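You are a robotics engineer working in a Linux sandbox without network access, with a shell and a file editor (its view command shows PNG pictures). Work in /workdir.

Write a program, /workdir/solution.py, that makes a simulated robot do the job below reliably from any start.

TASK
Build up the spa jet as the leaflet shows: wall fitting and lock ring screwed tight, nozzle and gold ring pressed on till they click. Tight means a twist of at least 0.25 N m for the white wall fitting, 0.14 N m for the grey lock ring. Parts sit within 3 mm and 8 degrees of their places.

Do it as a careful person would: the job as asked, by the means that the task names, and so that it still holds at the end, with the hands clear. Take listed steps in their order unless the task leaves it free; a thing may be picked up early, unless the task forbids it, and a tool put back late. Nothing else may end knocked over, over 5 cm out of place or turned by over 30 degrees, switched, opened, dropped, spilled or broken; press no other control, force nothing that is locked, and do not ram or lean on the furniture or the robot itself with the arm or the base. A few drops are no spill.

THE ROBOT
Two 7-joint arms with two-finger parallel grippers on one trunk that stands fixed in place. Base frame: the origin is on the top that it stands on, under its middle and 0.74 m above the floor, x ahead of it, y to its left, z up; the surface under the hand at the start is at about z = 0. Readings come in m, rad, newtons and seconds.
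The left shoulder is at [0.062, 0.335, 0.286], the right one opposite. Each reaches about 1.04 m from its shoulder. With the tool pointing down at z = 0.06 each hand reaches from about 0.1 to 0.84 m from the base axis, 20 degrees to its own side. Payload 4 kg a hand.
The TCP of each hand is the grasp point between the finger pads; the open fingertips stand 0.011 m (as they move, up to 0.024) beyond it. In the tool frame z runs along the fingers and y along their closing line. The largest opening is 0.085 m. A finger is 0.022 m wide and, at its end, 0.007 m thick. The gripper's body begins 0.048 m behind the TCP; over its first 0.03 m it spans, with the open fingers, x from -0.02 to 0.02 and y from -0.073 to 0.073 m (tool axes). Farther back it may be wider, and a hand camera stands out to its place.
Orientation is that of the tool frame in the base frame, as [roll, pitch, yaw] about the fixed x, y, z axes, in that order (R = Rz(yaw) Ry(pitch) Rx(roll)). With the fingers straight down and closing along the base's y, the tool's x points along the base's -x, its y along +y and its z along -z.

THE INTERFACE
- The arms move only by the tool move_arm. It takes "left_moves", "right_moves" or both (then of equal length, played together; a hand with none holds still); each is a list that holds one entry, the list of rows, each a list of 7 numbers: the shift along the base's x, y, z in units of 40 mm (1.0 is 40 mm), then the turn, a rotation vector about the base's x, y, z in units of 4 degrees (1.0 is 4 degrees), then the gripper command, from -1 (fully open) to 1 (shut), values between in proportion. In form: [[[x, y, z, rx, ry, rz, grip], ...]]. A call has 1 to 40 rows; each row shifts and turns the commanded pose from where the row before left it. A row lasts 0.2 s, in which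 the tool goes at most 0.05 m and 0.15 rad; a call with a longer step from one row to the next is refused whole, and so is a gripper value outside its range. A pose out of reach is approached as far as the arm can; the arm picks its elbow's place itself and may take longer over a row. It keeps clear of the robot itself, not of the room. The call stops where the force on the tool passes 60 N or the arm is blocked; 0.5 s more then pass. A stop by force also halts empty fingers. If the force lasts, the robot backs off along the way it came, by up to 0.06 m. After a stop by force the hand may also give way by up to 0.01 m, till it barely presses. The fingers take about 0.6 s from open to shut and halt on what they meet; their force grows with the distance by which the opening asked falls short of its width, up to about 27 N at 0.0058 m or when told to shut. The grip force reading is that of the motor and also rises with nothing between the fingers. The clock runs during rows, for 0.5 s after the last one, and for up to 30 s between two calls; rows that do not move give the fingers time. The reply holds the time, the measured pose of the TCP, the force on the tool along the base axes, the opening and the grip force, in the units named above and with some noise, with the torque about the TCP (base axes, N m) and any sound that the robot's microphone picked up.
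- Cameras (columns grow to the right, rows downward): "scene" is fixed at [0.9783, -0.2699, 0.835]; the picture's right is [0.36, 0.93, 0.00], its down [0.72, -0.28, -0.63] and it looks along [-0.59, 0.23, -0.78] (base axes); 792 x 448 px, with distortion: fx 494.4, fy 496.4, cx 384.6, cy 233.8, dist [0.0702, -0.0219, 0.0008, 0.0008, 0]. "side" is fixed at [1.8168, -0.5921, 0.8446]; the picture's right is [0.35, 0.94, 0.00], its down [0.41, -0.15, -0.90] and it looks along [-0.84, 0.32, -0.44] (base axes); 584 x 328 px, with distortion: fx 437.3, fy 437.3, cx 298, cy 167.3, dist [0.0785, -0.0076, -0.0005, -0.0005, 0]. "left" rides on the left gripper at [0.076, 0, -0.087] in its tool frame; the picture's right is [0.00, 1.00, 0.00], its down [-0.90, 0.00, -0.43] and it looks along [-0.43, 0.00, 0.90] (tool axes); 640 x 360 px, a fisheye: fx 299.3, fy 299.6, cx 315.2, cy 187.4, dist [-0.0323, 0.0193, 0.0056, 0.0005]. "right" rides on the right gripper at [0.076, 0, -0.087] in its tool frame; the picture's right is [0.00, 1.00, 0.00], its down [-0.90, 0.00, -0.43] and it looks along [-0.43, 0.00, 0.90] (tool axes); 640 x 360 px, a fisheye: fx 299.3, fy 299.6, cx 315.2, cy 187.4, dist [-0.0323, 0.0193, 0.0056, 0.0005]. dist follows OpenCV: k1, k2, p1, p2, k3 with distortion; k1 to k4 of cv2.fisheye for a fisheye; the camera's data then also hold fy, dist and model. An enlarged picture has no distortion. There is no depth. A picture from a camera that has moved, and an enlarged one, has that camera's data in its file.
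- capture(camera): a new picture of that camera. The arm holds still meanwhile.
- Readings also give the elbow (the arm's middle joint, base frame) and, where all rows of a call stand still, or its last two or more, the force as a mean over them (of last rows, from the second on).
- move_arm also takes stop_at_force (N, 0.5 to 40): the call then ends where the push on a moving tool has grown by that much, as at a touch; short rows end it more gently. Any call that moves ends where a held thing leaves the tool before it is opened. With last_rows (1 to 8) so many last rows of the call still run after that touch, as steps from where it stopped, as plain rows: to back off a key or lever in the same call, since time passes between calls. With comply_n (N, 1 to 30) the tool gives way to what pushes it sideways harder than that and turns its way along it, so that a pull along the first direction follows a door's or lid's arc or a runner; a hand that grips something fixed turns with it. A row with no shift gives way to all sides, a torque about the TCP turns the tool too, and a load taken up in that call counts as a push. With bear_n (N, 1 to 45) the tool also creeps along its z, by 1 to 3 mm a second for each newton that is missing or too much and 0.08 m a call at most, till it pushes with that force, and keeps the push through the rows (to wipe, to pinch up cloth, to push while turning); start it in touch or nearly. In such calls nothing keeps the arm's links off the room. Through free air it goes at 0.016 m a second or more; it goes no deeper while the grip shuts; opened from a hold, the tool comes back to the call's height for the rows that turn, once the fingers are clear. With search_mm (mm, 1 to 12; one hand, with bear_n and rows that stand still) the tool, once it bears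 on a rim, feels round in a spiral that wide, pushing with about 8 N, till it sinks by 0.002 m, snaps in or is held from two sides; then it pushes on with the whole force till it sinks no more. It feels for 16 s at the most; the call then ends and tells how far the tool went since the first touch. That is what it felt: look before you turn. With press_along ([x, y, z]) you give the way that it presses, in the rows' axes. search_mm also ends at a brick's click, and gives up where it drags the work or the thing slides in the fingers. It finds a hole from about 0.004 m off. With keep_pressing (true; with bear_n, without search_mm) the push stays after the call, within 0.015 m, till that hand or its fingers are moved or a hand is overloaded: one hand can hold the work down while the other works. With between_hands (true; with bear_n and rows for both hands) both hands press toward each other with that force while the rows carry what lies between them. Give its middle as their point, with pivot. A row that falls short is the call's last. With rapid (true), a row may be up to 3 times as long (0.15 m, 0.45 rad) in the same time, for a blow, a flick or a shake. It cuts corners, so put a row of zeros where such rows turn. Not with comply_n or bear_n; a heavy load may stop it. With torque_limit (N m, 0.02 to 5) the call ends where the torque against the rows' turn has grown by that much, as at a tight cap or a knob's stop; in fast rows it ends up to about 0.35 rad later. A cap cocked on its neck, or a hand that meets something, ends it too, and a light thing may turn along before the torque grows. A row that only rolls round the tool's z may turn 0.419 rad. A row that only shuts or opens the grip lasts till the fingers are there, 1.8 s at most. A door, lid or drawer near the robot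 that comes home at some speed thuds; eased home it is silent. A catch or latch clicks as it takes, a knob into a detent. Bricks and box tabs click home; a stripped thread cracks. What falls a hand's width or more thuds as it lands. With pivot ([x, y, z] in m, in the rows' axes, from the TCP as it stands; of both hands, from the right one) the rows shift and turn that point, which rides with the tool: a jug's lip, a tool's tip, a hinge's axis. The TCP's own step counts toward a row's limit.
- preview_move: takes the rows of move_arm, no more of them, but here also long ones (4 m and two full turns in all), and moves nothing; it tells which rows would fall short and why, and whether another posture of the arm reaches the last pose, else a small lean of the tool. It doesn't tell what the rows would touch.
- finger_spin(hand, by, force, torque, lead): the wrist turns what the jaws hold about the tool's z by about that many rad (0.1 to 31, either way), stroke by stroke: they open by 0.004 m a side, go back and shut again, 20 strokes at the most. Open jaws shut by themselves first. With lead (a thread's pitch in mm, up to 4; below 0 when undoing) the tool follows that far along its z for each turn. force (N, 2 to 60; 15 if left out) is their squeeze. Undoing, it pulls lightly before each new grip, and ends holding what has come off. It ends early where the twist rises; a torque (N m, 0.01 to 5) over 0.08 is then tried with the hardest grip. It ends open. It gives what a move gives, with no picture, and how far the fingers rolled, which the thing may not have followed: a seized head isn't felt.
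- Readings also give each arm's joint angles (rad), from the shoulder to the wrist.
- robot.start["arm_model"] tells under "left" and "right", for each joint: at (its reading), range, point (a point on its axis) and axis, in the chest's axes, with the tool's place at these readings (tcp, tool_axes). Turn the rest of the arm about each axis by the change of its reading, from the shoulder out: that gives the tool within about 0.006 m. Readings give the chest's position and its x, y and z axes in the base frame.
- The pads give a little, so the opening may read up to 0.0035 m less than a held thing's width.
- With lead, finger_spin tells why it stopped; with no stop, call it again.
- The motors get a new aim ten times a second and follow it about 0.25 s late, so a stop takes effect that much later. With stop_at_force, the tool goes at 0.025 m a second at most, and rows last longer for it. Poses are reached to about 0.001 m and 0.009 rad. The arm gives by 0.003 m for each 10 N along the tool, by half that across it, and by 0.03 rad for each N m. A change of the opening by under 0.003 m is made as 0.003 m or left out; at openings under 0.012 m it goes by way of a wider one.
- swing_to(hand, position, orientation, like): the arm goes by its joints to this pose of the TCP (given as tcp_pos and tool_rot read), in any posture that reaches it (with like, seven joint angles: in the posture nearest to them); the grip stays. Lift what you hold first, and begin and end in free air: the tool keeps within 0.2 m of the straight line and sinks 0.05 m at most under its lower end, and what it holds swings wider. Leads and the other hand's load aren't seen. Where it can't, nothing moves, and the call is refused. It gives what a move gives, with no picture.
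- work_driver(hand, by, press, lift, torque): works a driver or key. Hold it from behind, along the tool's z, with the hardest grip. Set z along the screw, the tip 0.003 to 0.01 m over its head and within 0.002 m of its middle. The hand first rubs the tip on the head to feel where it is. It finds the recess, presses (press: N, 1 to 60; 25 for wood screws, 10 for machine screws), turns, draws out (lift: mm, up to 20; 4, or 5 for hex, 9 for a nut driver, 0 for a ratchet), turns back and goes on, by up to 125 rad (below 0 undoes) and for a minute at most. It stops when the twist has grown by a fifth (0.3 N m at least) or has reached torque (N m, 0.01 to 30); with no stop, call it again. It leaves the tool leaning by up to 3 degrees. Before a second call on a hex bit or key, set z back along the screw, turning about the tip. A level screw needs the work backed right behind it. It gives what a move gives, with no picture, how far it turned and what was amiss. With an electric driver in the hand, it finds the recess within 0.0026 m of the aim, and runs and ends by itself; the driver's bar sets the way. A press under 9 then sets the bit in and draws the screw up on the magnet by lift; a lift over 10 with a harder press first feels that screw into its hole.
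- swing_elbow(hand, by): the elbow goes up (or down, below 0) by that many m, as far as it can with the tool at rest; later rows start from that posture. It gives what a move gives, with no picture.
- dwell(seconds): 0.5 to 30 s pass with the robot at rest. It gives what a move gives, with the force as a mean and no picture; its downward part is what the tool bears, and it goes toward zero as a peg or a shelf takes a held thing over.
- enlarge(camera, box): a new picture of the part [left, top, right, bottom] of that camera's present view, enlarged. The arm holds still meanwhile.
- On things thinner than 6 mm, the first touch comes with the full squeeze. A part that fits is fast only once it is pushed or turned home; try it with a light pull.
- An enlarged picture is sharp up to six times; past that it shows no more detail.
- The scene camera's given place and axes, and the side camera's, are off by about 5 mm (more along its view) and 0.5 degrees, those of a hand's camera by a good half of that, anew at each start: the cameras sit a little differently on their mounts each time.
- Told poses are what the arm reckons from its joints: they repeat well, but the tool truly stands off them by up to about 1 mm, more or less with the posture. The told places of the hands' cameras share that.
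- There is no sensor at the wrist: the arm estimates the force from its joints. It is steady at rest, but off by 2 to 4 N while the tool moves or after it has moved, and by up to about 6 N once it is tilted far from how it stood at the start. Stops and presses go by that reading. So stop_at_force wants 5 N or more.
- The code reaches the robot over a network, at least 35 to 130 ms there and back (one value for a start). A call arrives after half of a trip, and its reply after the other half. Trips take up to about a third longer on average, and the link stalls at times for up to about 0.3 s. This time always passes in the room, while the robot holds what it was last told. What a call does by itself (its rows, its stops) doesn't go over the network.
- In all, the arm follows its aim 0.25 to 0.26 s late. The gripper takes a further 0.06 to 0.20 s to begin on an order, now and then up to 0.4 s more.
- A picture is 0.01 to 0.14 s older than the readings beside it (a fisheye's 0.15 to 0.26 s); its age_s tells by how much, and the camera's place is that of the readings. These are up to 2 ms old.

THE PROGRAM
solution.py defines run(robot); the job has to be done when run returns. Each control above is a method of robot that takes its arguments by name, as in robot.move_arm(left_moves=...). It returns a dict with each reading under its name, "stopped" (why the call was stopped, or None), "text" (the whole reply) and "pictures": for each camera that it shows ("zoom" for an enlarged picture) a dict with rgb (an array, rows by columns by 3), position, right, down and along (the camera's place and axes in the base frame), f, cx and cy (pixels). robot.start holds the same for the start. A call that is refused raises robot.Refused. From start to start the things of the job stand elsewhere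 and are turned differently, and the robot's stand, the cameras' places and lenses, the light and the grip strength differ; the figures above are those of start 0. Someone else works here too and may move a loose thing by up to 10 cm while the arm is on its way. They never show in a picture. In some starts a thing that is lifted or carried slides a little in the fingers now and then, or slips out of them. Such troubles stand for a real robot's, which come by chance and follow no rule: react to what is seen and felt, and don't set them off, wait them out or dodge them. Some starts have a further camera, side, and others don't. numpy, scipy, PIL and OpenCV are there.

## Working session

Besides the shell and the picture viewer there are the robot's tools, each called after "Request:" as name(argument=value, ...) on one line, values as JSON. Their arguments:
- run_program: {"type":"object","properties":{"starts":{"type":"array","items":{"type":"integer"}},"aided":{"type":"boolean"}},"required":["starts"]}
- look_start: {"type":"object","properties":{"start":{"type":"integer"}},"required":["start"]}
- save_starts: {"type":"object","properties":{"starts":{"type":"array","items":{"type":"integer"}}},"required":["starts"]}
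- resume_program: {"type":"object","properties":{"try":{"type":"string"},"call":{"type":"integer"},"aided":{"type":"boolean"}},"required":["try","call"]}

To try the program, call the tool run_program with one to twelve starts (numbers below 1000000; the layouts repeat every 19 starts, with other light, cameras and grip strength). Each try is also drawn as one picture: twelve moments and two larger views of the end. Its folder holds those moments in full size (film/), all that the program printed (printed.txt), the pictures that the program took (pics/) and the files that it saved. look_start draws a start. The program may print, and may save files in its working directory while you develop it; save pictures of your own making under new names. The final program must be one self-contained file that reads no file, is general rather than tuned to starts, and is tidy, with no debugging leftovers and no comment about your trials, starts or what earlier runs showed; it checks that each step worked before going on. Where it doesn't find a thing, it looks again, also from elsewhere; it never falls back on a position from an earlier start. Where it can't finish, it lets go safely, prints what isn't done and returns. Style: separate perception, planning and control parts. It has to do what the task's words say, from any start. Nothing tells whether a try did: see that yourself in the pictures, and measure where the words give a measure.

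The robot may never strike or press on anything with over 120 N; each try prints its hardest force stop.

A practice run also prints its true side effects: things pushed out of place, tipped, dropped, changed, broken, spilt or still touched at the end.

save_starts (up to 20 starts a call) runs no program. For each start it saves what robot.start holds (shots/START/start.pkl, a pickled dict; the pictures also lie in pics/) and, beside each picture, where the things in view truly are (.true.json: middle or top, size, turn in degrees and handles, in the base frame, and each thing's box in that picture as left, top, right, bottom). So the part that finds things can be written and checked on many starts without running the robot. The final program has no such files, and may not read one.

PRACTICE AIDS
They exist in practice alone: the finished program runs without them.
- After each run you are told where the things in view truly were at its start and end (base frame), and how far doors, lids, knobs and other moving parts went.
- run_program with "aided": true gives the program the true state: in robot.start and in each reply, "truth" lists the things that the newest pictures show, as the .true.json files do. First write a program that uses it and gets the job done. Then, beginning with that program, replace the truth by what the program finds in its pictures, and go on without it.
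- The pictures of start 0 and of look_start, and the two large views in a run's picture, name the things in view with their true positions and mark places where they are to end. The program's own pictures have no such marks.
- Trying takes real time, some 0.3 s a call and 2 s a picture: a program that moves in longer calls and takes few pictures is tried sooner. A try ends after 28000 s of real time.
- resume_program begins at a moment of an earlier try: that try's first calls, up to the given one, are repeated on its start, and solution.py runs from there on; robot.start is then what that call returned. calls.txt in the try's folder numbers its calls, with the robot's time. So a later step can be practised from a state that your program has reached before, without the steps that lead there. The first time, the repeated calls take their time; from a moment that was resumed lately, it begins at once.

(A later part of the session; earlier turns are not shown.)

```bash
cd /workdir; ls; ls runs | tail -15; wc -l src/*.py
```

```text
__pycache__
build.sh
dev
mont.py
pics
runs
sh.py
shots
solution.py
src
start0
v
050_start427
050_start431
051_start416
052_start416
052_start425
052_start426
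052_start428
052_start429
052_start430
052_start432
052_start433
052_start434
052_start435
052_start436
052_start454
    97 src/a_base.py
   268 src/b_models.py
   558 src/c_perception.py
   471 src/d_planning.py
   290 src/e_control.py
   613 src/f_job.py
  2297 total
```

```bash
cd /workdir; cat src/f_job.py
```

```text
# ======================================================================================
# The job
# ======================================================================================

GOOD_FIT, FAIR_FIT, POOR_FIT = 0.68, 0.6, 0.5


class Finder:
    """Finds the things on the table and measures where the loose parts lie."""

    def __init__(self, bench):
        self.bench, self.scene = bench, bench.scene
        self.surveys, self.leads, self.body_pictures = 0, {}, []

    def read_start_pictures(self):
        pictures = self.bench.robot.start["pictures"]
        views = [self.bench.view(pictures[arm.hand], arm) for arm in self.bench.arms] + [self.bench.view(pictures["scene"])]
        self.find_surroundings(views)

    def find_surroundings(self, views):
        scene = self.scene
        scene.table = find_table(views)
        if scene.table is None:
            raise Trouble("the table is not to be seen")
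        leaflet = find_leaflet(views, scene.table)
        if leaflet is not None:
            scene.leaflet, scene.wall = leaflet, wall_behind(leaflet, scene.table)

    def overview(self):
        """Pictures of the whole table from both hands; each time from other places."""
        views, variant = [], self.surveys % 3
        self.surveys += 1
        for arm in sorted(self.bench.arms, key=lambda arm: arm.parked):
            side = 1 if arm.hand == "left" else -1
            for ahead, lean in ((0.24, -20), (0.48, 5)):
                offsets = lattice([0, 0.04, -0.04], [0, -0.06, -0.14], [0, 0.3, -0.3])
                goals = [[pose_at([ahead + x + 0.07 * variant, side * (0.14 + y - 0.1 * (variant == 1)), 0.48],
                                  side * (yaw + 0.4 * variant), lean * DEG, CAMERA_IN_TOOL)] for x, y, yaw in offsets]
                try:
                    self.bench.go([arm], goals, FULL_OPENING, penalties=np.abs(offsets) @ [6, 5, 1])
                    views.append(self.bench.capture(arm))
                except OutOfReach:
                    pass
        return views + [self.bench.capture()] if variant or len(views) < 4 else views

    def survey(self):
        """Finds the fixtures and all the parts."""
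        scene, views = self.scene, self.overview()
        self.find_surroundings(views)
        if scene.leaflet is not None:
            hide_leaflet(views, scene.leaflet)
        starts = in_the_open(scene, 0.008)
        scene.body, scene.block = find_body(views, starts), find_block(views, starts)
        if scene.body is None:
            raise Trouble("the jet body is not to be seen")
        self.note_parts(views, PARTS)

    def note_parts(self, views, names):
        for name in names:
            self.scene.things.pop(name, None)
        for name in sorted(names, key=("seat", "nozzle", "gold", "gasket", "fitting", "lock", "eyeball").index):
            self.leads[name] = sight(views, self.scene, name, on_table(self.scene.table, 0.004))
            if self.leads[name]:
                note_sighting(views, self.scene, name, self.leads[name].pop(0))

    def calibrate(self, arm):
        """Learns the hand camera's mount, and where this arm has the body's axis, from all round the flange."""
        side, sightings = (1 if arm.hand == "left" else -1), []
        for yaw, distance in ((20, 0.075), (110, 0.04), (200, 0.075), (280, 0.04)):
            flange = np.array([*self.scene.body[:2], FLANGE_HEIGHT])
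            goals = [[pose_at(flange, side * (yaw + offset) * DEG, 0, [0, 0, distance])] for offset in (0, -20, 20, -40, 40)]
            try:
                self.bench.go([arm], goals, FULL_OPENING, penalties=np.array([0, 0.5, 0.5, 1, 1]))
            except OutOfReach:
                continue
            picture = arm.enlarged(flange, 0.046)
            guesses = [Thing("body", flange + (offset * MM - FLANGE_HEIGHT) * UP) for offset in range(-12, 13, 2)]
            gauge = Gauge(View(picture), arm.jaws)
            body, quality = gauge.measure(gauge.search(guesses, 0.018, 8), lambda _: freedoms(shifts=(5, 5, 5)))
            if quality > 0.65:
                sightings.append((picture, body.at(FLANGE_HEIGHT)))
                self.body_pictures.append((arm, arm.pose, self.bench.picture(arm.hand)))
        if len(sightings) < 2:
            raise Trouble(f"the {arm.hand} hand can't measure the jet body")
        arm.mount, axis = fit_mount(sightings)
        arm.body_axis, self.scene.body[:2] = np.append(axis, 0.0), axis

    def get_bearings(self):
        """Surveys the table and calibrates the hands. An arm that fails at this twice is left out of the work."""
        self.survey()
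        for arm in 2 * sorted(self.bench.arms, key=lambda arm: arm.parked):
            if arm.body_axis is None:
                with contextlib.suppress(Trouble):
                    self.calibrate(arm)
        if not self.bench.calibrated:
            raise Trouble("the jet body is not where it seemed to be")

    def hover(self, place, distance, earlier_yaws):
        """Takes a hand over a place. It looks from a new side, and not across the body."""
        leans, yaws = lattice(LEANS, YAWS[::2]).T
        goals = [[pose_at([*place[:2], max(place[2], 0.025)], yaw, lean, [0, 0, distance])] for lean, yaw in zip(leans, yaws)]
        cameras = np.array([goal[0][:3] + tool_axes(*goal[0][3:]) @ CAMERA_IN_TOOL for goal in goals])
        sight_lines = np.linspace([[*place[:2], 0.015]] * len(goals), cameras, 12)
        blocked = self.scene.room_to_body(np.insert(sight_lines, 3, 0.015, axis=2)).min(0)
        penalties = 4 * np.abs(leans) + 100 * np.maximum(-blocked, 0) + sum(np.cos(yaws - yaw) for yaw in earlier_yaws)
        return self.bench.go(self.bench.calibrated, goals, FULL_OPENING, penalties=penalties)[0]

    def measure(self, arm, view, name, place):
        """Measures a part at a place that the hand is over, and checks its colour in the view. Gives the part or None."""
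        point, radius = np.array([*place[:2], max(place[2], 0.015)]), SHAPES[name].radius
        gauge = arm.gauge(point, radius + 0.03)
        levels = self.scene.levels_near(place, radius + 0.02)
        fits = [gauge.measure(gauge.search(resting_guesses(name, place, level), 0.014), resting_freedoms) for level in levels]

        def credible(thing):
            return self.scene.allows(thing) and has_its_colour(view, thing)

        fits = [fit for fit in fits if self.scene.room_to_body(fit[0].balls).min() > 0.01 or credible(fit[0])]
        thing, quality = max(fits, key=lambda fit: fit[1], default=(None, 0.0))
        if quality < 0.8:
            other = gauge.measure(gauge.search(askew_guesses(name, point, gauge.view.eye), 0.018, 10), askew_freedoms)
            if other[1] > max(quality + 0.12, 0.75) and credible(other[0]):
                thing, quality = other
        return thing if quality > GOOD_FIT else None

    def inspect(self, name, place):
        """Looks closely at a place, and follows the part if it shows nearby. Gives the part or None."""
        distance, yaws = 0.075, []
        for _ in range(5):
            arm = self.hover(place, distance, yaws)
            view = self.bench.capture(arm)
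            follow_moved_parts(view, self.scene, name)
            seen = sight([view], self.scene, name, around(place, 0.13))
            seen = [spot for spot in seen if np.linalg.norm(spot[:2] - place[:2]) < 0.02] + seen
            shift = np.linalg.norm(seen[0][:2] - place[:2]) if seen else 0.0
            if seen:
                place = seen[0]
                note_sighting([view], self.scene, name, place)
            if distance > 0.1 and not seen:
                break
            if distance > 0.1 or shift > 0.025:
                distance = 0.075
                continue
            thing = self.measure(arm, view, name, place)
            if thing is not None or len(yaws) == 2:
                return thing
            distance, yaws = 0.075 if seen else 0.18, yaws + [arm.pose[3]]
        return None

    def search_table(self, name):
        """Inspects the places where a part was last seen. Gives the part or None."""
        known = [self.scene.things[name].middle] if name in self.scene.things else []
        for place in known + self.leads.pop(name, []):
            with contextlib.suppress(OutOfReach):
                thing = self.inspect(name, place)
                if thing is not None:
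                    return thing
        return None

    def search_round_body(self, name):
        """Looks for a part among the pipes, where colours tell little, by what has changed. Gives the part or None."""
        pairs = []
        for arm, pose, picture in self.body_pictures[::-1]:
            with contextlib.suppress(OutOfReach):
                self.bench.go([arm], [[pose]], FULL_OPENING)
                pairs.append((self.bench.view(picture, arm), self.bench.capture(arm)))
        for place in find_newcomers(pairs, self.scene, name) if pairs else []:
            yaws = []
            with contextlib.suppress(OutOfReach):
                while len(yaws) < 3:
                    arm = self.hover(place, 0.075, yaws)
                    thing = self.measure(arm, self.bench.capture(arm), name, place)
                    if thing is not None:
                        return thing
                    yaws.append(arm.pose[3])
        return None

    def locate(self, name):
        """Measures where a loose part lies. If it isn't where it was, the table is searched again."""
        for search in range(4):
            if search:
                self.note_parts(self.overview(), [part for part in PARTS if part not in self.scene.stack])
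            thing = self.search_table(name) or (self.search_round_body(name) if search % 2 else None)
            if thing is not None:
                self.scene.things[name] = thing
                return thing
        raise Lost(f"the {name} is not to be found")


class Handler:
    """Picks up the parts, first bringing them upright and within easy reach if need be."""

    def __init__(self, bench, finder):
        self.bench, self.finder, self.scene = bench, finder, bench.scene
        self.failed_at = []

    def fetch(self, name):
        """Gives an arm that holds the part upright, from straight above. One that resists twice is shoved first."""
        for _ in range(6):
            thing = self.finder.locate(name)
            if sum(np.linalg.norm(place - thing.middle) < 0.004 for place in self.failed_at) >= 2:
                self.failed_at.clear()
                self.shove(thing)
                continue
            try:
                arm, grasp = self.pick(thing)
            except Trouble:
                self.failed_at.append(thing.middle)
                raise
            if grasp.next_tilt is None:
                return arm
            self.set_down(arm, grasp.next_tilt)
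        raise Trouble(f"the {name} won't stand upright within reach")

    def shove(self, thing):
        """Slides a part into the open with the closed fingertips."""
        strokes, penalties = shoves(self.scene, thing)
        arm, (above, begin, end), _ = self.bench.go(self.bench.calibrated, strokes, 0.0, ignore=[thing.name], penalties=penalties)
        if not arm.move(begin, speed=0.025, settle=0, stop_at_force=6):
            arm.move(end, speed=0.02, settle=0, stop_at_force=10)
        self.scene.things[thing.name] = thing.shifted(0.85 * (arm.position - begin[:3]) * [1, 1, 0])
        arm.move(shifted(arm.pose, (above[2] - arm.position[2]) * UP), speed=0.06)

    def reach_for(self, thing):
        """Takes a hand over a part, for the most useful grasp in reach. Gives the arm and the grasp."""
        ignore = [thing.name] + [name for name, (_, box) in self.scene.supports.items() if thing.bottom > box[2] - 0.003]
        for grasps in useful_grasps(thing), fetching_grasps(thing), spanning_grasps(thing):
            if grasps:
                with contextlib.suppress(OutOfReach):
                    arm, _, choice = self.bench.go(
                        self.bench.calibrated, [approach(grasp, thing) for grasp in grasps], grasps[0].opening,
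                        ignore=ignore, penalties=np.array([grasp.penalty for grasp in grasps]))
                    return arm, grasps[choice]
        raise OutOfReach(f"the fingers can't get at the {thing.name}")

    def gauge_on(self, arm, thing):
        return arm.gauge(thing.middle, thing.spread + 0.012, self.scene.on_body(thing.name, arm.body_axis)[1])

    def confirm(self, arm, thing):
        """Measures a part again just before it is gripped."""
        gauge = self.gauge_on(arm, thing)
        guesses = [guess for guess in [thing, *gauge.search([thing], 0.005)] if np.linalg.norm(guess.foot - thing.foot) < 0.005]
        seen, quality = gauge.measure(guesses, resting_freedoms)
        if quality < FAIR_FIT:
            raise Trouble(f"the {thing.name} has been moved")
        return seen

    def pick(self, thing):
        """Lifts a part off the table. Gives the arm and the grasp."""
        arm, grasp = self.reach_for(thing)
        self.lift(arm, thing, grasp)
        del self.scene.things[thing.name]
        return arm, grasp

    def take_off(self, arm, thing):
        """Lifts a part off the body, from straight above, and sets it down on the table."""
        grasps = spanning_grasps(thing) if thing.name == "gasket" else fetching_grasps(thing)
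        grasps = [grasp for grasp in grasps if grasp.pose[4] == 0]
        opening, clear = grasps[0].opening, max(self.scene.stack_top, thing.top) + 0.012
        goals = [[tips_at([*grasp.pose[:2], clear], grasp.pose[3], opening)] for grasp in grasps]
        self.lift(arm, thing, grasps[self.bench.go([arm], goals, opening)[2]])
        self.set_down(arm, thing.resting_tilt)

    def lift(self, arm, thing, grasp):
        """Takes a part that the hand is over, and rises with it."""
        above, seen = arm.pose, self.confirm(arm, thing)
        try:
            self.come_down(arm, seen, shifted(grasp.pose, (seen.middle - thing.middle) * [1, 1, 0]), grasp.width)
            self.grip(arm, self.confirm(arm, seen), grasp.width)
        except Trouble:
            arm.release(grasp.opening)
            arm.move(above, speed=0.06)
            raise
        arm.move(shifted(arm.pose, 0.012 * UP), shifted(above, 0.004 * UP), speed=0.06)

    def come_down(self, arm, thing, pose, width):
        """Lowers the open jaws round a part, to a pose or till they touch. The thin gasket's floor is felt for."""
        touched = arm.move(shifted(pose, 0.003 * UP), speed=0.025, settle=0, stop_at_force=8)
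        if touched and arm.tip_height > thing.top - 0.004:
            raise Trouble(f"the fingers met something beside the {thing.name}")
        if not touched and thing.name == "gasket":
            arm.move_exactly(shifted(pose, 0.003 * UP), 0.6 * MM)
            touched = arm.feel_down(0.004)
        elif not touched:
            arm.move_exactly(pose, 0.5 * MM)
        if touched:
            arm.move(shifted(arm.pose, (fingertip_reach(width) - fingertip_reach(arm.opening) + 0.2 * MM) * UP))
< truncated lines 290-331 >
...(shifted(set_down_pose(arm.held, *choice, tilt), 0.01 * UP), speed=0.06)
        self.let_go_below(arm)

    def let_go_below(self, arm):
        """Lowers the held part till it touches or the hand can go no lower, opens the jaws and draws back."""
        body_room = room_above_table(np.array([ball for ball in hand_balls(arm.opening) if ball[3] > 0.01]), arm.pose[None])
        arm.feel_down(min(arm.in_base(arm.held).bottom + 0.009, body_room[0] + 0.003))
        thing = self.scene.things[arm.held.name] = arm.in_base(arm.held)
        arm.release(max(opening_for(thing.name), arm.opening + 0.01))
        clear = backed_off(arm.pose, 0.012)
        arm.move(clear, shifted(clear, (thing.top - thing.bottom + 0.005) * UP), speed=0.08)

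    def free_hand(self, arm):
        """Puts down what a hand still holds after a failed step, and notes where a part has slipped out."""
        if arm.held is not None:
            with contextlib.suppress(Trouble):
                arm.move(arm.pose, settle=3)
                self.set_down(arm, arm.in_base(arm.held).resting_tilt)
        if arm.held is not None:
            with contextlib.suppress(Trouble):
                self.let_go_below(arm)
        if arm.dropped is not None:
            thing, arm.dropped = arm.dropped, None
            if np.linalg.norm(thing.middle[:2] - self.scene.body[:2]) > 0.07:
                self.scene.things[thing.name] = resting(thing.name, thing.middle)


# For each part: the height of its foot below which it has gone in, and the part on the body
# that shows best past it while it is held over the body.
ENTRIES = {"nozzle": 0.0635, "gasket": 0.0895, "fitting": 0.0855, "seat": 0.104, "eyeball": 0.1045, "lock": 0.1072,
           "gold": 0.123}
MARKS = {"nozzle": "body", "gasket": "body", "fitting": "body", "seat": "fitting", "eyeball": "seat", "lock": "seat",
         "gold": "lock"}
# The parts that are screwed on: the twist that they get, and how far over their feet the fingertips then are.
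THREADS = {"fitting": (0.34, 0.0153), "lock": (0.2, 0.008)}
THREAD_PITCH, THREAD_LENGTH = 3.0, 0.009  # the pitch in mm
# The parts that snap in, and the opening at which the fingertips stand on their tops.
SNAP_FITS = {"nozzle": 0.0, "gold": 0.036}
CENTRING_HEIGHTS = {"nozzle": 0.088, "gasket": 0.082, "eyeball": 0.1355}
TRIES = 12


class Builder:
    """Puts the parts on the body one after the other, and checks each."""

    def __init__(self, robot):
        self.bench = Bench(robot)
        self.scene, self.finder = self.bench.scene, Finder(self.bench)
        self.handler = Handler(self.bench, self.finder)

    def register(self, arm, gauge, name, others=()):
        """Corrects where an arm has the body's axis by how a part on the body shows in a picture."""
        mark, stack = self.scene.on_body(name, arm.body_axis)
        gauge.others = stack + list(others)
        shifts = np.vstack([np.zeros(3), lattice([-1, 1], [-1, 1], [-1.5, 1.5])])
        seen, quality = gauge.choose([mark.shifted(shift * MM) for shift in shifts], freedoms(shifts=(0.7, 0.7, 0.7)),
                                     0.03 * shifts.any(axis=1))
        if quality > FAIR_FIT:
            arm.body_axis = arm.body_axis + seen.foot - mark.foot

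    def align(self, arm):
        """Measures the held part and the body in one picture, so that the arm's own errors cancel."""
        gauge = arm.gauge((arm.in_base(arm.held).middle + arm.body_axis + 0.09 * UP) / 2, 0.05)
        thing = self.handler.measure_held(arm, gauge)
        if thing is None or abs(upright_lean(arm.held)) > 15 * DEG:
            raise Trouble(f"the {arm.held.name} has slid too far in the fingers")
        self.register(arm, gauge, MARKS[thing.name], [thing])

    def insert(self, arm):
        """Brings the held part onto the body till it has gone in and touches. Gives the part as it then stands."""
        name, top = arm.held.name, self.scene.stack_top
        home, entered = HOMES[name], ENTRIES[name]

        def foot_at(height, yaw):
            return pose_at(arm.body_axis + height * UP, yaw, upright_lean(arm.held), arm.held.foot)

        def foot_height():
            return arm.in_base(arm.held).foot[2] - arm.body_axis[2]

        self.bench.go([arm], [[foot_at(top + gap, yaw) for gap in (0.018, 0.011)] for yaw in YAWS])
        yaw = arm.pose[3]
        for _ in range(3):
            self.align(arm)
            arm.move_exactly(foot_at(top + 0.004, yaw), 0.5 * MM)
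            if top > entered + 0.01 and not arm.move(foot_at(entered + 0.006, yaw), speed=0.025, settle=0, stop_at_force=6):
                arm.move_exactly(foot_at(entered + 0.005, yaw))
            arm.feel_down(foot_height() - home + 0.002, 8 if name in SNAP_FITS else 6)
            if foot_height() < entered:
                return Thing(name, arm.body_axis + max(foot_height(), home) * UP)
            arm.move(foot_at(top + 0.018, yaw), speed=0.06, settle=2)
        raise Trouble(f"the {name} won't go in")

    def centre(self, arm, thing):
        """Closes the jaws on a part that sits askew on the body: the way that it is off, then across. They stay closed."""
        name, clear = thing.name, max(self.scene.stack_top, thing.top) + 0.012
        off = thing.at(HOLDS[name][2]) - arm.body_axis
        thing = Thing(name, np.append(arm.body_axis[:2], thing.foot[2]))
        width = 2 * thing.shape.radius if name == "gasket" else HOLDS[name][0]
        tips = arm.body_axis + CENTRING_HEIGHTS[name] * UP if name in CENTRING_HEIGHTS else thing.at(HOLDS[name][2])
        opening, closing_line = min(FULL_OPENING, width + 0.024), math.atan2(off[1], off[0])
        for _ in range(2):
            arm.release(opening)
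            arm.rise_to(clear)
            self.bench.go([arm], [[tips_at(arm.body_axis + clear * UP, yaw, opening)] for yaw in YAWS],
                          penalties=6 * np.abs(np.cos(YAWS - closing_line)))
            pose = tips_at(tips, arm.pose[3], width)
            if not arm.move(pose, speed=0.025, stop_at_force=6):
                arm.move_exactly(pose)
                arm.ease_jaws(opening, width)
                if name != "gasket":
                    arm.set_opening(0.0)
            closing_line = arm.pose[3]
        return thing

    def let_go(self, arm, thing):
        """Opens the jaws round a part on the body and rises clear of it."""
        arm.release(max(arm.opening, HOLDS[thing.name][0]) + (0.004 if thing.name == "nozzle" else 0.012))
        arm.rise_to(max(self.scene.stack_top, thing.top) + 0.012)

    def has_clicked(self):
        return any(sound in arm.sounds for arm in self.bench.arms for sound in ("snap", "click"))

    def push(self, arm, forces):
        for force in forces:
            if not self.has_clicked():
                arm.push_down(force)

    def press(self, arm, thing):
        """Presses a part home till it clicks: with the fingertips on its top, but the slim nozzle first in the jaws."""
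        if thing.name == "nozzle":
            self.push(arm, (24, 32))
        if not self.has_clicked():
            self.let_go(arm, thing)
            opening = SNAP_FITS[thing.name]
            arm.set_opening(opening)
            arm.move_exactly(tips_at(thing.at(thing.shape.height + 0.003), arm.pose[3], opening), 0.5 * MM)
            self.push(arm, (32, 40))
            arm.rise_to(thing.top + 0.003)
        if not self.has_clicked():
            raise Trouble(f"the {thing.name} has not clicked")

    def restart_thread(self, arm, thing):
        """Tries a part in the jaws with a light pull. Gives the part as it then stands.

        If it comes, it is set on the start of its thread. If it is fast, it is turned back, as it may have bound.
        """
        if arm.grip < 1:
            raise Trouble(f"the jaws can't get round the {thing.name}")
        grasp, rise = arm.pose, max(ENTRIES[thing.name] - thing.foot[2], 0) + 0.003
        free = not arm.move(shifted(grasp, rise * UP), speed=0.008, settle=0, stop_at_force=6)
        if not free:
            arm.move(grasp, speed=0.02)
            free = "come off" in arm.spin(-8.0, force=30, lead=-THREAD_PITCH)
        if free:
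            arm.feel_down(arm.position[2] - grasp[2] + thing.foot[2] - HOMES[thing.name], 6)
        return thing.shifted((arm.position[2] - grasp[2]) * UP)

    def screw(self, arm, thing):
        """Turns a part on its thread till it is tight. The hand lags behind it, so it is set lower after each turn."""
        name, width, (twist, tip_height) = thing.name, HOLDS[thing.name][0], THREADS[thing.name]
        home = at_home(name, arm.body_axis)
        to_go = min(thing.foot[2] - home.foot[2], THREAD_LENGTH)
        arm.release(width + 0.012)
        for turns in range(6):
            rise = max(to_go - (turns + 0.5) * THREAD_PITCH * MM, 0.5 * MM)
            arm.move_exactly(tips_at(home.at(tip_height + rise), arm.pose[3], width), 0.5 * MM)
            stopped = arm.spin(6.8, force=15, torque=twist, lead=THREAD_PITCH)
            if stopped:
                break
        if "rose to the torque" not in stopped:
            raise Trouble(f"the {name} has not come tight")

    def go_over_body(self, name, arms):
        """Takes a hand to where it sees a part on the body from close by. Gives the arm and its picture."""
        top = max(self.scene.stack_top, at_home(name).top)
        goals = [[pose_at([*self.scene.body[:2], top], yaw, 0, [0, 0, 0.055])] for yaw in YAWS]
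        arm = self.bench.go(arms, goals, FULL_OPENING)[0]
        thing, others = self.scene.on_body(name, arm.body_axis)
        return arm, arm.gauge(thing.middle, 0.045, others)

    def look_on_body(self, name, arms):
        """Measures a part that is on the body. Gives the arm that looked, and the part or None."""
        arm, gauge = self.go_over_body(name, arms)
        thing = at_home(name, arm.body_axis)
        rises, lowest = np.arange(0, 13, 2), thing.middle[2] - 0.004
        guesses = [thing.shifted(rise * MM * UP) for rise in rises]
        seen, quality = gauge.choose(guesses, freedoms(shifts=(0.4, 0.4, 1.5), turns=(2, 2, 0)), 0.005 * rises)
        if quality < 0.8:
            tips = [angle * DEG * heading(direction) for angle in (8, 18) for direction in YAWS[::3]]
            guesses = [thing.shifted(rise * MM * UP) for rise in range(0, 17, 2)]
            guesses += [guess.turned(tip, guess.middle) for guess in guesses[::2] for tip in tips]
            other = gauge.measure(gauge.search(guesses, 0.014, 8), lambda _: freedoms(shifts=(2, 2, 2), turns=(5, 5, 0)))
            seen, quality = other if other[1] > max(quality + 0.1, 0.78) else (seen, quality)
        if quality < 0.75 or seen.middle[2] < lowest:
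            guesses = askew_guesses(name, thing.middle, gauge.view.eye, thing.bottom)
            other = gauge.measure(gauge.search(guesses, 0.018, 10), askew_freedoms)
            if other[1] > 0.8 and other[0].middle[2] > lowest and has_its_colour(self.bench.capture(arm), other[0]):
                seen, quality = other
        return arm, seen if quality > GOOD_FIT and seen.middle[2] > lowest else None

    def is_home(self, arm, thing):
        miss = thing.middle - at_home(thing.name, arm.body_axis).middle
        return math.hypot(*miss[:2]) < 0.0025 and miss[2] < 0.0028 and thing.tilt < min(6 * DEG, 0.0015 / thing.shape.radius)

    def add(self, name):
        """One try at a part. It goes on from the body if an earlier try has left the part there."""
        arm, left_there = (None, None) if name in self.scene.things else self.look_on_body(name, self.bench.calibrated)
        if left_there and (left_there.tilt > 20 * DEG or math.dist(left_there.middle[:2], arm.body_axis[:2]) > 0.01):
            self.handler.take_off(arm, left_there)
            left_there = None
        arm = arm if left_there else self.handler.fetch(name)
        thing = self.centre(arm, left_there) if left_there else self.insert(arm)
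        try:
            if name in SNAP_FITS:
                self.press(arm, thing)
            if name in THREADS:
                self.screw(arm, self.restart_thread(arm, thing) if left_there else thing)
        finally:
            self.let_go(arm, thing)
        if name not in SNAP_FITS:
            arm, thing = self.look_on_body(name, [arm])
            if thing is None or not self.is_home(arm, thing):
                raise Trouble(f"the {name} does not sit in its place")
        self.scene.stack.append(name)

    def persist(self, step, *arguments):
        """Tries a step till it works, each time with empty hands and with arms that have their range."""
        trouble = None
        for _ in range(TRIES):
            try:
                for arm in self.bench.arms:
                    if winding(arm.posture) > 0 or isinstance(trouble, OutOfReach):
                        with contextlib.suppress(OutOfReach):
                            self.bench.park(arm)
                return step(*arguments)
            except Lost:
                raise
            except Trouble as setback:
                trouble = setback
                print(f"Setback: {trouble}")
                for arm in self.bench.arms:
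                    self.handler.free_hand(arm)
        raise trouble

    def straighten_eyeball(self):
        """The eyeball swivels in its seat, so the later parts may have tipped it."""
        arm, gauge = self.go_over_body("gold", self.bench.calibrated)
        self.register(arm, gauge, "gold")
        eyeball, gauge.others = self.scene.on_body("eyeball", arm.body_axis)
        tips = np.vstack([np.zeros(3)] + [ring(angle * DEG, 0, 2 * angle) for angle in (3, 6, 9, 13, 18)])
        eyeball, quality = gauge.choose([eyeball.turned(tip, eyeball.at(BALL_HEIGHT * MM)) for tip in tips],
                                        freedoms(shifts=(0, 0, 0.5), turns=(2, 2, 0)))
        if quality > GOOD_FIT and eyeball.tilt > 5.5 * DEG:
            self.let_go(arm, self.centre(arm, eyeball))
            raise Trouble("the eyeball stood askew")

    def build(self):
        self.finder.read_start_pictures()
        self.persist(self.finder.get_bearings)
        for name in PARTS:
            for arm in self.bench.arms:
                arm.sounds = ""
            self.persist(self.add, name)
        self.persist(self.straighten_eyeball)

    def finish(self):
        """Takes the hands clear and tells how far the job is done."""
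        for arm in self.bench.arms:
            try:
                self.bench.park(arm)
            except Trouble as trouble:
                print(trouble)
        missing = [name for name in PARTS if name not in self.scene.stack]
        print("Not done: " + ", ".join(missing) if missing else "The spa jet is built up.")


def run(robot):
    builder = Builder(robot)
    try:
        builder.build()
    except Trouble as trouble:
        print(f"Giving up: {trouble}")
    builder.finish()
```

```bash
cd /workdir; sed -n 286,335p src/f_job.py; cat src/d_planning.py | sed -n 1,300p
```

```text
        elif not touched:
            arm.move_exactly(pose, 0.5 * MM)
        if touched:
            arm.move(shifted(arm.pose, (fingertip_reach(width) - fingertip_reach(arm.opening) + 0.2 * MM) * UP))

    def grip(self, arm, thing, width):
        """Closes the jaws on a part and measures how it sits in them."""
        name = thing.name
        arm.set_opening(0.0)
        arm.send(arm.still_rows(1))
        if abs(arm.opening - width) > (0.006 if name == "nozzle" else 0.004):
            raise Trouble(f"the jaws did not close on the {name} as expected")
        thing = between_pads(thing, arm.jaws)
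        gauge = self.gauge_on(arm, thing)
        guesses = [between_pads(guess, arm.jaws) for guess in [thing, *gauge.search([thing], 0.002)]]
        seen, quality = gauge.measure(guesses, lambda _: held_freedoms(name, arm.axes, 1.5, 0.3, 2))
        if quality < POOR_FIT:
            raise Trouble(f"the {name} does not sit well in the fingers")
        arm.held, arm.held_quality = arm.in_tool(seen), quality

    def measure_held(self, arm, gauge):
        """Measures again how a part sits in the fingers, as it may have slid or tipped in them."""
        thing, axes = arm.in_base(arm.held), arm.axes
        seen, quality = gauge.choose([thing], held_freedoms(thing.name, axes, 0.7, 0.3, 2))
        pads = arm.position + 0.8 * fingertip_reach(arm.opening) * axes[:, 2]
        changes = lattice([0, -6, 6, -14, 14, -24, 24], [0, 2, 4, 6, 9, 12])
        guesses = [thing.turned(tip * DEG * axes[:, 1], pads).shifted(-drop * MM * UP) for tip, drop in changes]
        if quality < 0.9 * arm.held_quality:
            seen, quality = gauge.choose(guesses, held_freedoms(thing.name, axes, 0.7, 1.2, 4), np.abs(changes) @ [0.002, 0.01])
        if quality < 0.75 * arm.held_quality:
            guesses = [between_pads(guess, arm.jaws) for guess in gauge.search(guesses, 0.006, 6)]
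            other = gauge.measure(guesses, lambda _: held_freedoms(thing.name, axes, 3, 2, 5))
            seen, quality = other if other[1] > quality + 0.05 else (seen, quality)
        if quality < POOR_FIT:
            return None
        arm.held, arm.held_quality = arm.in_tool(seen), quality
        return seen

    def set_down(self, arm, tilt):
        """Sets the held part down on a free spot, with the given tilt."""
        choices, penalties = set_down_choices(self.bench.planner, arm.held, tilt)
        goals = [[shifted(set_down_pose(arm.held, *choice, tilt), height * UP) for height in (0.03, 0.005)] for choice in choices]
        choice = choices[self.bench.go([arm], goals, penalties=penalties)[2]]
        thing = arm.in_base(arm.held)
        if self.measure_held(arm, arm.gauge(thing.middle, thing.spread + 0.015)):
            arm.move(shifted(set_down_pose(arm.held, *choice, tilt), 0.01 * UP), speed=0.06)
        self.let_go_below(arm)

    def let_go_below(self, arm):
        """Lowers the held part till it touches or the hand can go no lower, opens the jaws and draws back."""


# ======================================================================================
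# Planning
# ======================================================================================

WRIST_TO_TCP = 0.31
ROUTES_AT_ONCE = 48
PLAIN_POSTURES = np.array([[0, 0, 0, 1.3, 0, 1.3, roll] for roll in (2.4, -0.7)])


def winding(postures):
    """By how much shoulder or wrist have turned over, which leaves the arm little of its range."""
    return np.maximum(np.abs(postures[..., [0, 2, 4]]) - 1.7, 0).sum(-1) + np.maximum(-postures[..., 5], 0)


class Chain:
    """Kinematics of one arm, for many postures at once."""

    def __init__(self, start, hand):
        model = start["arm_model"][hand]
        origin, chest = np.array(start["chest position"]), np.array(start["chest axes"]).T
        self.zero = np.array(model["at"])
        self.low, self.high = np.array(model["range"]).T
        self.points = np.array(model["point"]) @ chest.T + origin
        self.axes = np.array([unit(chest @ axis) for axis in model["axis"]])
        self.tcp = chest @ model["tcp"] + origin
        self.tool = Rotation.from_matrix(chest @ np.array(model["tool_axes"]).T).as_matrix()
        self.cross = np.array([np.cross(np.eye(3), axis) for axis in self.axes])

    def forward(self, postures):
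        """TCP, tool axes, joint points and joint axes."""
        angles = np.atleast_2d(postures) - self.zero
        rotation, offset = np.tile(np.eye(3), (len(angles), 1, 1)), np.zeros((len(angles), 3))
        points, axes = [], []
        for point, axis, cross, angle in zip(self.points, self.axes, self.cross, angles.T[:, :, None, None]):
            points.append(rotation @ point + offset)
            axes.append(rotation @ axis)
            rotation = rotation @ (np.eye(3) + np.sin(angle) * cross + (1 - np.cos(angle)) * (cross @ cross))
            offset = points[-1] - rotation @ point
        return rotation @ self.tcp + offset, rotation @ self.tool, np.stack(points, 1), np.stack(axes, 1)

    def follow(self, postures, poses, rounds=3):
        """The postures that reach the poses with the least joint motion, and by how much they miss."""
        wanted = tool_axes(poses[:, 3], poses[:, 4])
        for remaining in range(rounds, -1, -1):
            tcp, tool, points, axes = self.forward(postures)
            error = np.hstack([poses[:, :3] - tcp, 0.15 * np.cross(tool, wanted, axis=1).sum(2)])
            if not remaining:
                return postures, np.linalg.norm(error, axis=1)
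            jacobian = np.concatenate([np.cross(axes, tcp[:, None] - points), 0.3 * axes], 2)
            normal = jacobian.transpose(0, 2, 1) @ jacobian + 2e-4 * np.eye(6)
            postures = postures + np.clip((jacobian @ np.linalg.solve(normal, error[..., None]))[..., 0], -0.4, 0.4)

    def limit_margin(self, postures):
        return np.minimum(postures - self.low, self.high - postures).min(-1)

    def link_balls(self, postures):
        """Balls (x, y, z, radius) that cover the arm from its shoulder to its wrist."""
        points = self.forward(postures)[2]
        share = np.linspace(0, 1, 7)[1:, None]
        upper = points[:, 1:2] + share * (points[:, 3:4] - points[:, 1:2])
        fore = points[:, 3:4] + share * (points[:, 5:6] - points[:, 3:4])
        centres = np.concatenate([upper, fore], 1)
        return np.concatenate([centres, np.full((*centres.shape[:2], 1), 0.062)], 2)

    def column_balls(self):
        x, y = self.points[0, :2]
        return np.array([[x, y, z, 0.055] for z in np.arange(0.0, 0.2, 0.03)]
                        + [[x, y, z, 0.066] for z in (0.22, 0.26, 0.3)])


def hand_balls(opening):
    """Balls that cover fingers, gripper, cameras and wrist, in the tool frame."""
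    tip, half = fingertip_reach(opening), opening / 2
    balls = [[0.082, 0, -0.097, 0.024], [0.055, 0, -0.112, 0.014], [-0.048, 0, -0.095, 0.024],
             [-0.048, 0, -0.12, 0.024], [0, 0, -0.09, 0.028], [0, 0, -0.122, 0.042]]
    balls += [[0, 0, z, 0.048] for z in (-0.16, -0.2, -0.24, -0.28)]
    for side in (-1, 1):
        for x in (-0.0075, 0.0075):
            balls += [[x, side * (half + 0.0035), tip - back, 0.0035] for back in (0.0035, 0.012, 0.022, 0.032)]
        balls += [[0, side * (half + 0.006), tip - back, 0.008] for back in (0.014, 0.026)]
        balls += [[0, side * (half + 0.012), tip - 0.048, 0.016], [0, side * 0.02, -0.068, 0.021],
                  [0, side * (0.04 + 0.4 * half), tip - 0.07, 0.018], [0, side * 0.05, -0.085, 0.02],
                  [0.058, side * 0.025, -0.15, 0.026]]
    return np.array(balls)


def carried(balls, poses):
    """Balls of the tool frame as they stand in the base frame at each of the poses."""
    centres = poses[:, None, :3] + balls[:, :3] @ tool_axes(poses[:, 3], poses[:, 4]).transpose(0, 2, 1)
    return np.concatenate([centres, np.broadcast_to(balls[:, 3:], (*centres.shape[:2], 1))], 2)


def room_above_table(balls, poses):
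    return (carried(balls, poses)[..., 2] - balls[:, 3] - np.where(balls[:, 3] > 0.01, 0.004, 0)).min(1)


MAST_BALLS = np.array([[-0.18 * share, 0, 0.1 + 0.65 * share, 0.028] for share in np.linspace(0, 1, 20)]
                      + [[0, 0, z, 0.05] for z in (0.01, 0.04, 0.07)]
                      + [[x, 0, 0.1, 0.034] for x in (-0.07, -0.035, 0.02, 0.05)] + [[-0.15, 0, 0.85, 0.1]])


def gap_to_balls(balls, others):
    flat = balls.reshape(-1, 4)
    squares = (flat[:, :3] ** 2).sum(1)[:, None] + (others[:, :3] ** 2).sum(1) - 2 * flat[:, :3] @ others[:, :3].T
    gaps = (np.sqrt(np.maximum(squares, 0)) - others[:, 3]).min(1) - flat[:, 3]
    return gaps.reshape(balls.shape[:-1])


@dataclass
class Route:
    """Tool poses to pass in straight lines, the postures there, what speaks against them, and their goal's number."""
    poses: np.ndarray
    postures: np.ndarray
    cost: float
    choice: int


class Planner:
    """Chooses, among the ways to do a step, the one that keeps best clear of limits and obstacles."""

    def __init__(self, start, scene):
        self.chains = {hand: Chain(start, hand) for hand in HANDS}
        self.first_postures = {hand: np.array(start[f"{hand}_joint angles"]) for hand in HANDS}
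        self.scene = scene

    def robot_balls(self, hand, posture, opening=FULL_OPENING):
        chain = self.chains[hand]
        tcp, tool = (value[0] for value in chain.forward(posture)[:2])
        in_tool = hand_balls(opening)
        gripper = np.column_stack([tcp + in_tool[:, :3] @ tool.T, in_tool[:, 3]])
        return np.vstack([chain.column_balls(), chain.link_balls(posture)[0], gripper[in_tool[:, 3] > 0.007]])

    def hand_room(self, poses, balls, ignore):
        """Room that the hand has to spare among the things on the table, at each pose."""
        above_table = room_above_table(balls, poses)
        return np.where(above_table < 0, above_table, self.scene.room(carried(balls, poses), ignore).min(1))

    def robot_room(self, hand, postures, poses, balls, other):
        """Room to spare between the arm and the rest of the robot, the wall and the leaflet."""
        chain = self.chains[hand]
        links, gripper = chain.link_balls(postures), carried(balls[balls[:, 3] > 0.007], poses)
        fixed = np.vstack([MAST_BALLS, other])
        own = np.minimum(gap_to_balls(gripper, chain.column_balls()).min(1),
                         gap_to_balls(links[:, 8:], chain.column_balls()).min(1))
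        upper_arm = np.linalg.norm(gripper[:, :, None, :3] - links[:, None, :3, :3], axis=3) - gripper[:, :, None, 3]
        robot = np.minimum.reduce([own, upper_arm.min((1, 2)) - 0.06, gap_to_balls(links, fixed).min(1),
                                   gap_to_balls(gripper, fixed).min(1)])
        return np.minimum(robot - 0.008, self.scene.room_to_walls(links).min(1))

    def judge(self, hand, postures, poses, balls, other, ignore):
        """For postures at poses: the room to spare, the margin to the joints' limits, and how awkward they are."""
        near_things, near_robot = self.hand_room(poses, balls, ignore), self.robot_room(hand, postures, poses, balls, other)
        margins = self.chains[hand].limit_margin(postures)
        strains = (3 * np.maximum(0, 0.35 - margins) + np.maximum(0, 0.5 - postures[:, 3])
                   + np.maximum(0, 0.35 - np.abs(postures[:, 5]))
                   + 60 * np.maximum(0, 0.015 - near_things) + 20 * np.maximum(0, 0.05 - near_robot))
        return np.minimum(near_things, near_robot), margins, strains

    def awkwardness(self, poses, balls):
        """How awkward each pose is for the arm that it suits better; 4 if neither can take it."""
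        least = np.full(len(poses), 4.0)
        for hand, other in (HANDS, HANDS[::-1]):
            fine = self.plausible(hand, poses[:, None], balls)
            if fine.any():
                postures, miss = self.chains[hand].follow(np.tile(self.first_postures[hand], (fine.sum(), 1)), poses[fine], 12)
                rooms, margins, strains = self.judge(hand, postures, poses[fine], balls, self.chains[other].column_balls(), ())
                least[fine] = np.minimum(least[fine], np.where((miss < 0.002) & (rooms > 0) & (margins > 0.1), strains, 4))
        return least

    def trace(self, hand, posture, routes, balls, other, ignore=()):
        """Follows routes (route, corner, pose) as the arm would. Gives their costs and the postures at their corners.

        A route that begins too close to something or to a joint's limit passes if it gets no closer.
        """
        count = len(routes)
        alive, postures, costs = np.arange(count), np.tile(posture, (count, 1)), np.zeros(count)
        room, margin, _ = self.judge(hand, postures[:1], routes[:1, 0], balls, other, ignore)
        rooms, margins = np.full(count, room[0] - 0.002), np.full(count, margin[0] - 0.12)
        at_corners = np.tile(posture, (*routes.shape[:2], 1))
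        for corner in range(1, routes.shape[1]):
            legs = routes[:, corner] - routes[:, corner - 1]
            steps = math.ceil(np.abs(legs[alive] / [0.025, 0.025, 0.025, 0.2, 0.12]).max(initial=0.01))
            worst = np.zeros(count)
            least_room, least_margin = np.minimum(rooms - 0.001, 0), np.minimum(margins - 0.02, 0.08)
            for share in np.linspace(0, 1, steps + 1)[1:]:
                if not len(alive):
                    break
                poses = routes[alive, corner - 1] + share * legs[alive]
                reached, miss = self.chains[hand].follow(postures[alive], poses)
                rooms[alive], margins[alive], strains = self.judge(hand, reached, poses, balls, other, ignore)
                jump = np.abs(reached - postures[alive]).max(1)
                worst[alive], postures[alive] = np.maximum(worst[alive], strains), reached
                alive = alive[(miss < 0.002) & (reached[:, 3] > 0.16) & (jump < 0.7)
                              & (margins > least_margin)[alive] & (rooms > least_room)[alive]]
            at_corners[:, corner] = postures
            costs += worst / 2 + 0.6 * np.linalg.norm(legs[:, :3], axis=1) + 0.06 * np.abs(legs[:, 3:]).sum(1)
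        costs += winding(postures)
        costs[np.setdiff1d(np.arange(count), alive)] = np.inf
        return costs, at_corners

    def unwinding(self, hand, posture, poses, other):
        """Postures in short steps that lead to a plain one at one of the poses, well clear of everything; or None."""
        chain, poses = self.chains[hand], np.repeat(poses, len(PLAIN_POSTURES), axis=0)
        ends, misses = chain.follow(np.resize(PLAIN_POSTURES, (len(poses), 7)), poses, 12)
        ends = ends[(misses < 0.002) & (winding(ends) == 0) & (chain.limit_margin(ends) > 0.3)]
        fixed, links = np.vstack([MAST_BALLS, other]), len(chain.column_balls())
        for end in sorted(ends, key=lambda end: np.abs(end - posture).sum()):
            balls = np.array([self.robot_balls(hand, step) for step in np.linspace(posture, end, 24)[1:]])
            moving, gripper = balls[:, links:], balls[:, links + 12:]
            if min(self.scene.room(moving).min(), (moving[..., 2] - moving[..., 3]).min(), gap_to_balls(moving, fixed).min(),
                   gap_to_balls(gripper, chain.column_balls()).min()) > 0.025:
                return np.linspace(posture, end, math.ceil(np.abs(end - posture).max() / 0.5) + 1)[1:]
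        return None

    def stretch(self, hand, poses):
        """The line from the arm's shoulder to its wrist at each pose."""
        wrists = poses[..., :3] - WRIST_TO_TCP * tool_axes(poses[..., 3], poses[..., 4])[..., 2]
        return wrists - self.chains[hand].points[1]

    def plausible(self, hand, goals, balls, ignore=()):
        """Tells quickly which goals (a goal is a run of poses) are in reach and clear of the things."""
        stretch = np.linalg.norm(self.stretch(hand, goals), axis=2)
        fine = (stretch.min(1) > 0.27) & (stretch.max(1) < 0.728)
        if fine.any():
            room = self.hand_room(goals[fine].reshape(-1, 5), balls, ignore)
            fine[fine] = room.reshape(-1, goals.shape[1]).min(1) > 0
        return fine

    def corners(self, hand, pose, goal, rise, bend):
        """A route's corners: it rises, crosses by way of a middle, and comes down on the goal's first pose."""
        height = min(max(pose[2], goal[0, 2], min(pose[2], goal[0, 2]) + rise), 0.2 + rise)
        leave, arrive = (shifted(end, max(height - end[2], 0) * UP) for end in (pose, goal[0]))
        between = np.array([leave, (leave + arrive) / 2 + bend, arrive])
        stretch = self.stretch(hand, between)
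        length, ends = np.linalg.norm(stretch, axis=1), np.linalg.norm(self.stretch(hand, np.array([pose, goal[0]])), axis=1)
        allowed = np.clip(length, np.minimum(0.36, [ends[0], 1, ends[1]]), np.maximum(0.69, [ends[0], 0, ends[1]]))
        between[:, :3] += stretch * (allowed / length - 1)[:, None]
        return np.vstack([pose, between, goal])

    def best_route(self, hand, posture, pose, goals, balls, other, ignore=(), penalties=0.0):
        """The cheapest route found from a pose to one of the goals, or None. Plain routes are tried first."""
        goals = np.array(goals, float)
        penalties = np.broadcast_to(penalties, len(goals))
        sense = -np.sign(self.chains[hand].forward(posture)[3][0, 6] @ tool_axes(*pose[3:])[:, 2])
        targets = []
        for choice in np.flatnonzero(self.plausible(hand, goals, balls, ignore)):
            for lap in (0, -2 * math.pi, 2 * math.pi):
                sweep = wrap(goals[choice, 0, 3] - pose[3]) + lap
                if abs(posture[6] + sense * sweep) < 4.4:
                    targets.append((choice, goals[choice] + [0, 0, 0, pose[3] + sweep - goals[choice, 0, 3], 0]))
        if not targets:
            return None
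        targets.sort(key=lambda target: penalties[target[0]])
        chance, best = np.random.default_rng(0), None
        for attempt in range(8):
            if attempt < 2:
                batch = [(*target, 0.09 * attempt, 0) for target in targets[:ROUTES_AT_ONCE]]
            else:
                batch = [(*targets[int(len(targets) * chance.random() ** 2)], chance.uniform(0, 0.22),
                          chance.normal(0, [0.1, 0.1, 0.07, 0.5, 0.3])) for _ in range(ROUTES_AT_ONCE)]
            options = np.array([self.corners(hand, pose, *entry[1:]) for entry in batch])
            costs, postures = self.trace(hand, posture, options, balls, other, ignore)
            costs += penalties[[entry[0] for entry in batch]]
            index = costs.argmin()
            if costs[index] < (best.cost if best else np.inf):
                best = Route(options[index], postures[index], costs[index], batch[index][0])
            if best and best.cost < penalties[targets[0][0]] + 1.0 + 0.5 * attempt:
                break
        return best


# ---- Grasps and set-downs ------------------------------------------------------------

# For each part: its width in the jaws, the height of its waist, and that of the fingertips when it is fitted.
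HOLDS = {"nozzle": (0.012, 0.028, 0.027), "gasket": (0.008, 0.003, 0.0), "fitting": (0.0564, 0.0175, 0.0135),
         "seat": (0.0315, 0.009, 0.0125), "eyeball": (0.0138, 0.0173, 0.030), "lock": (0.049, 0.016, 0.008),
         "gold": (0.0575, 0.006, 0.002)}
GASKET_WALL = 0.0248
UPRIGHT = 20 * DEG
# The tilts, in degrees, that a part can be set down with on its way to standing upright.
HALFWAY_TILTS = {"nozzle": [90], "gasket": [], "fitting": [55, 121], "seat": [90], "eyeball": [103], "lock": [90],
                 "gold": [58]}
YAWS = np.arange(24) * 15 * DEG
LEANS = np.array([0, -15, 15, -30, 30, -42, 42, -52, 52]) * DEG


@dataclass
class Grasp:
    """A tool pose round a part, the width that it finds and the opening that it comes with.

    The next tilt is what the part is to be set down with; None if it can go onto the body as it is held.
    """
    pose: np.ndarray
    width: float
    opening: float
    next_tilt: float = None
    penalty: float = 0.0
```

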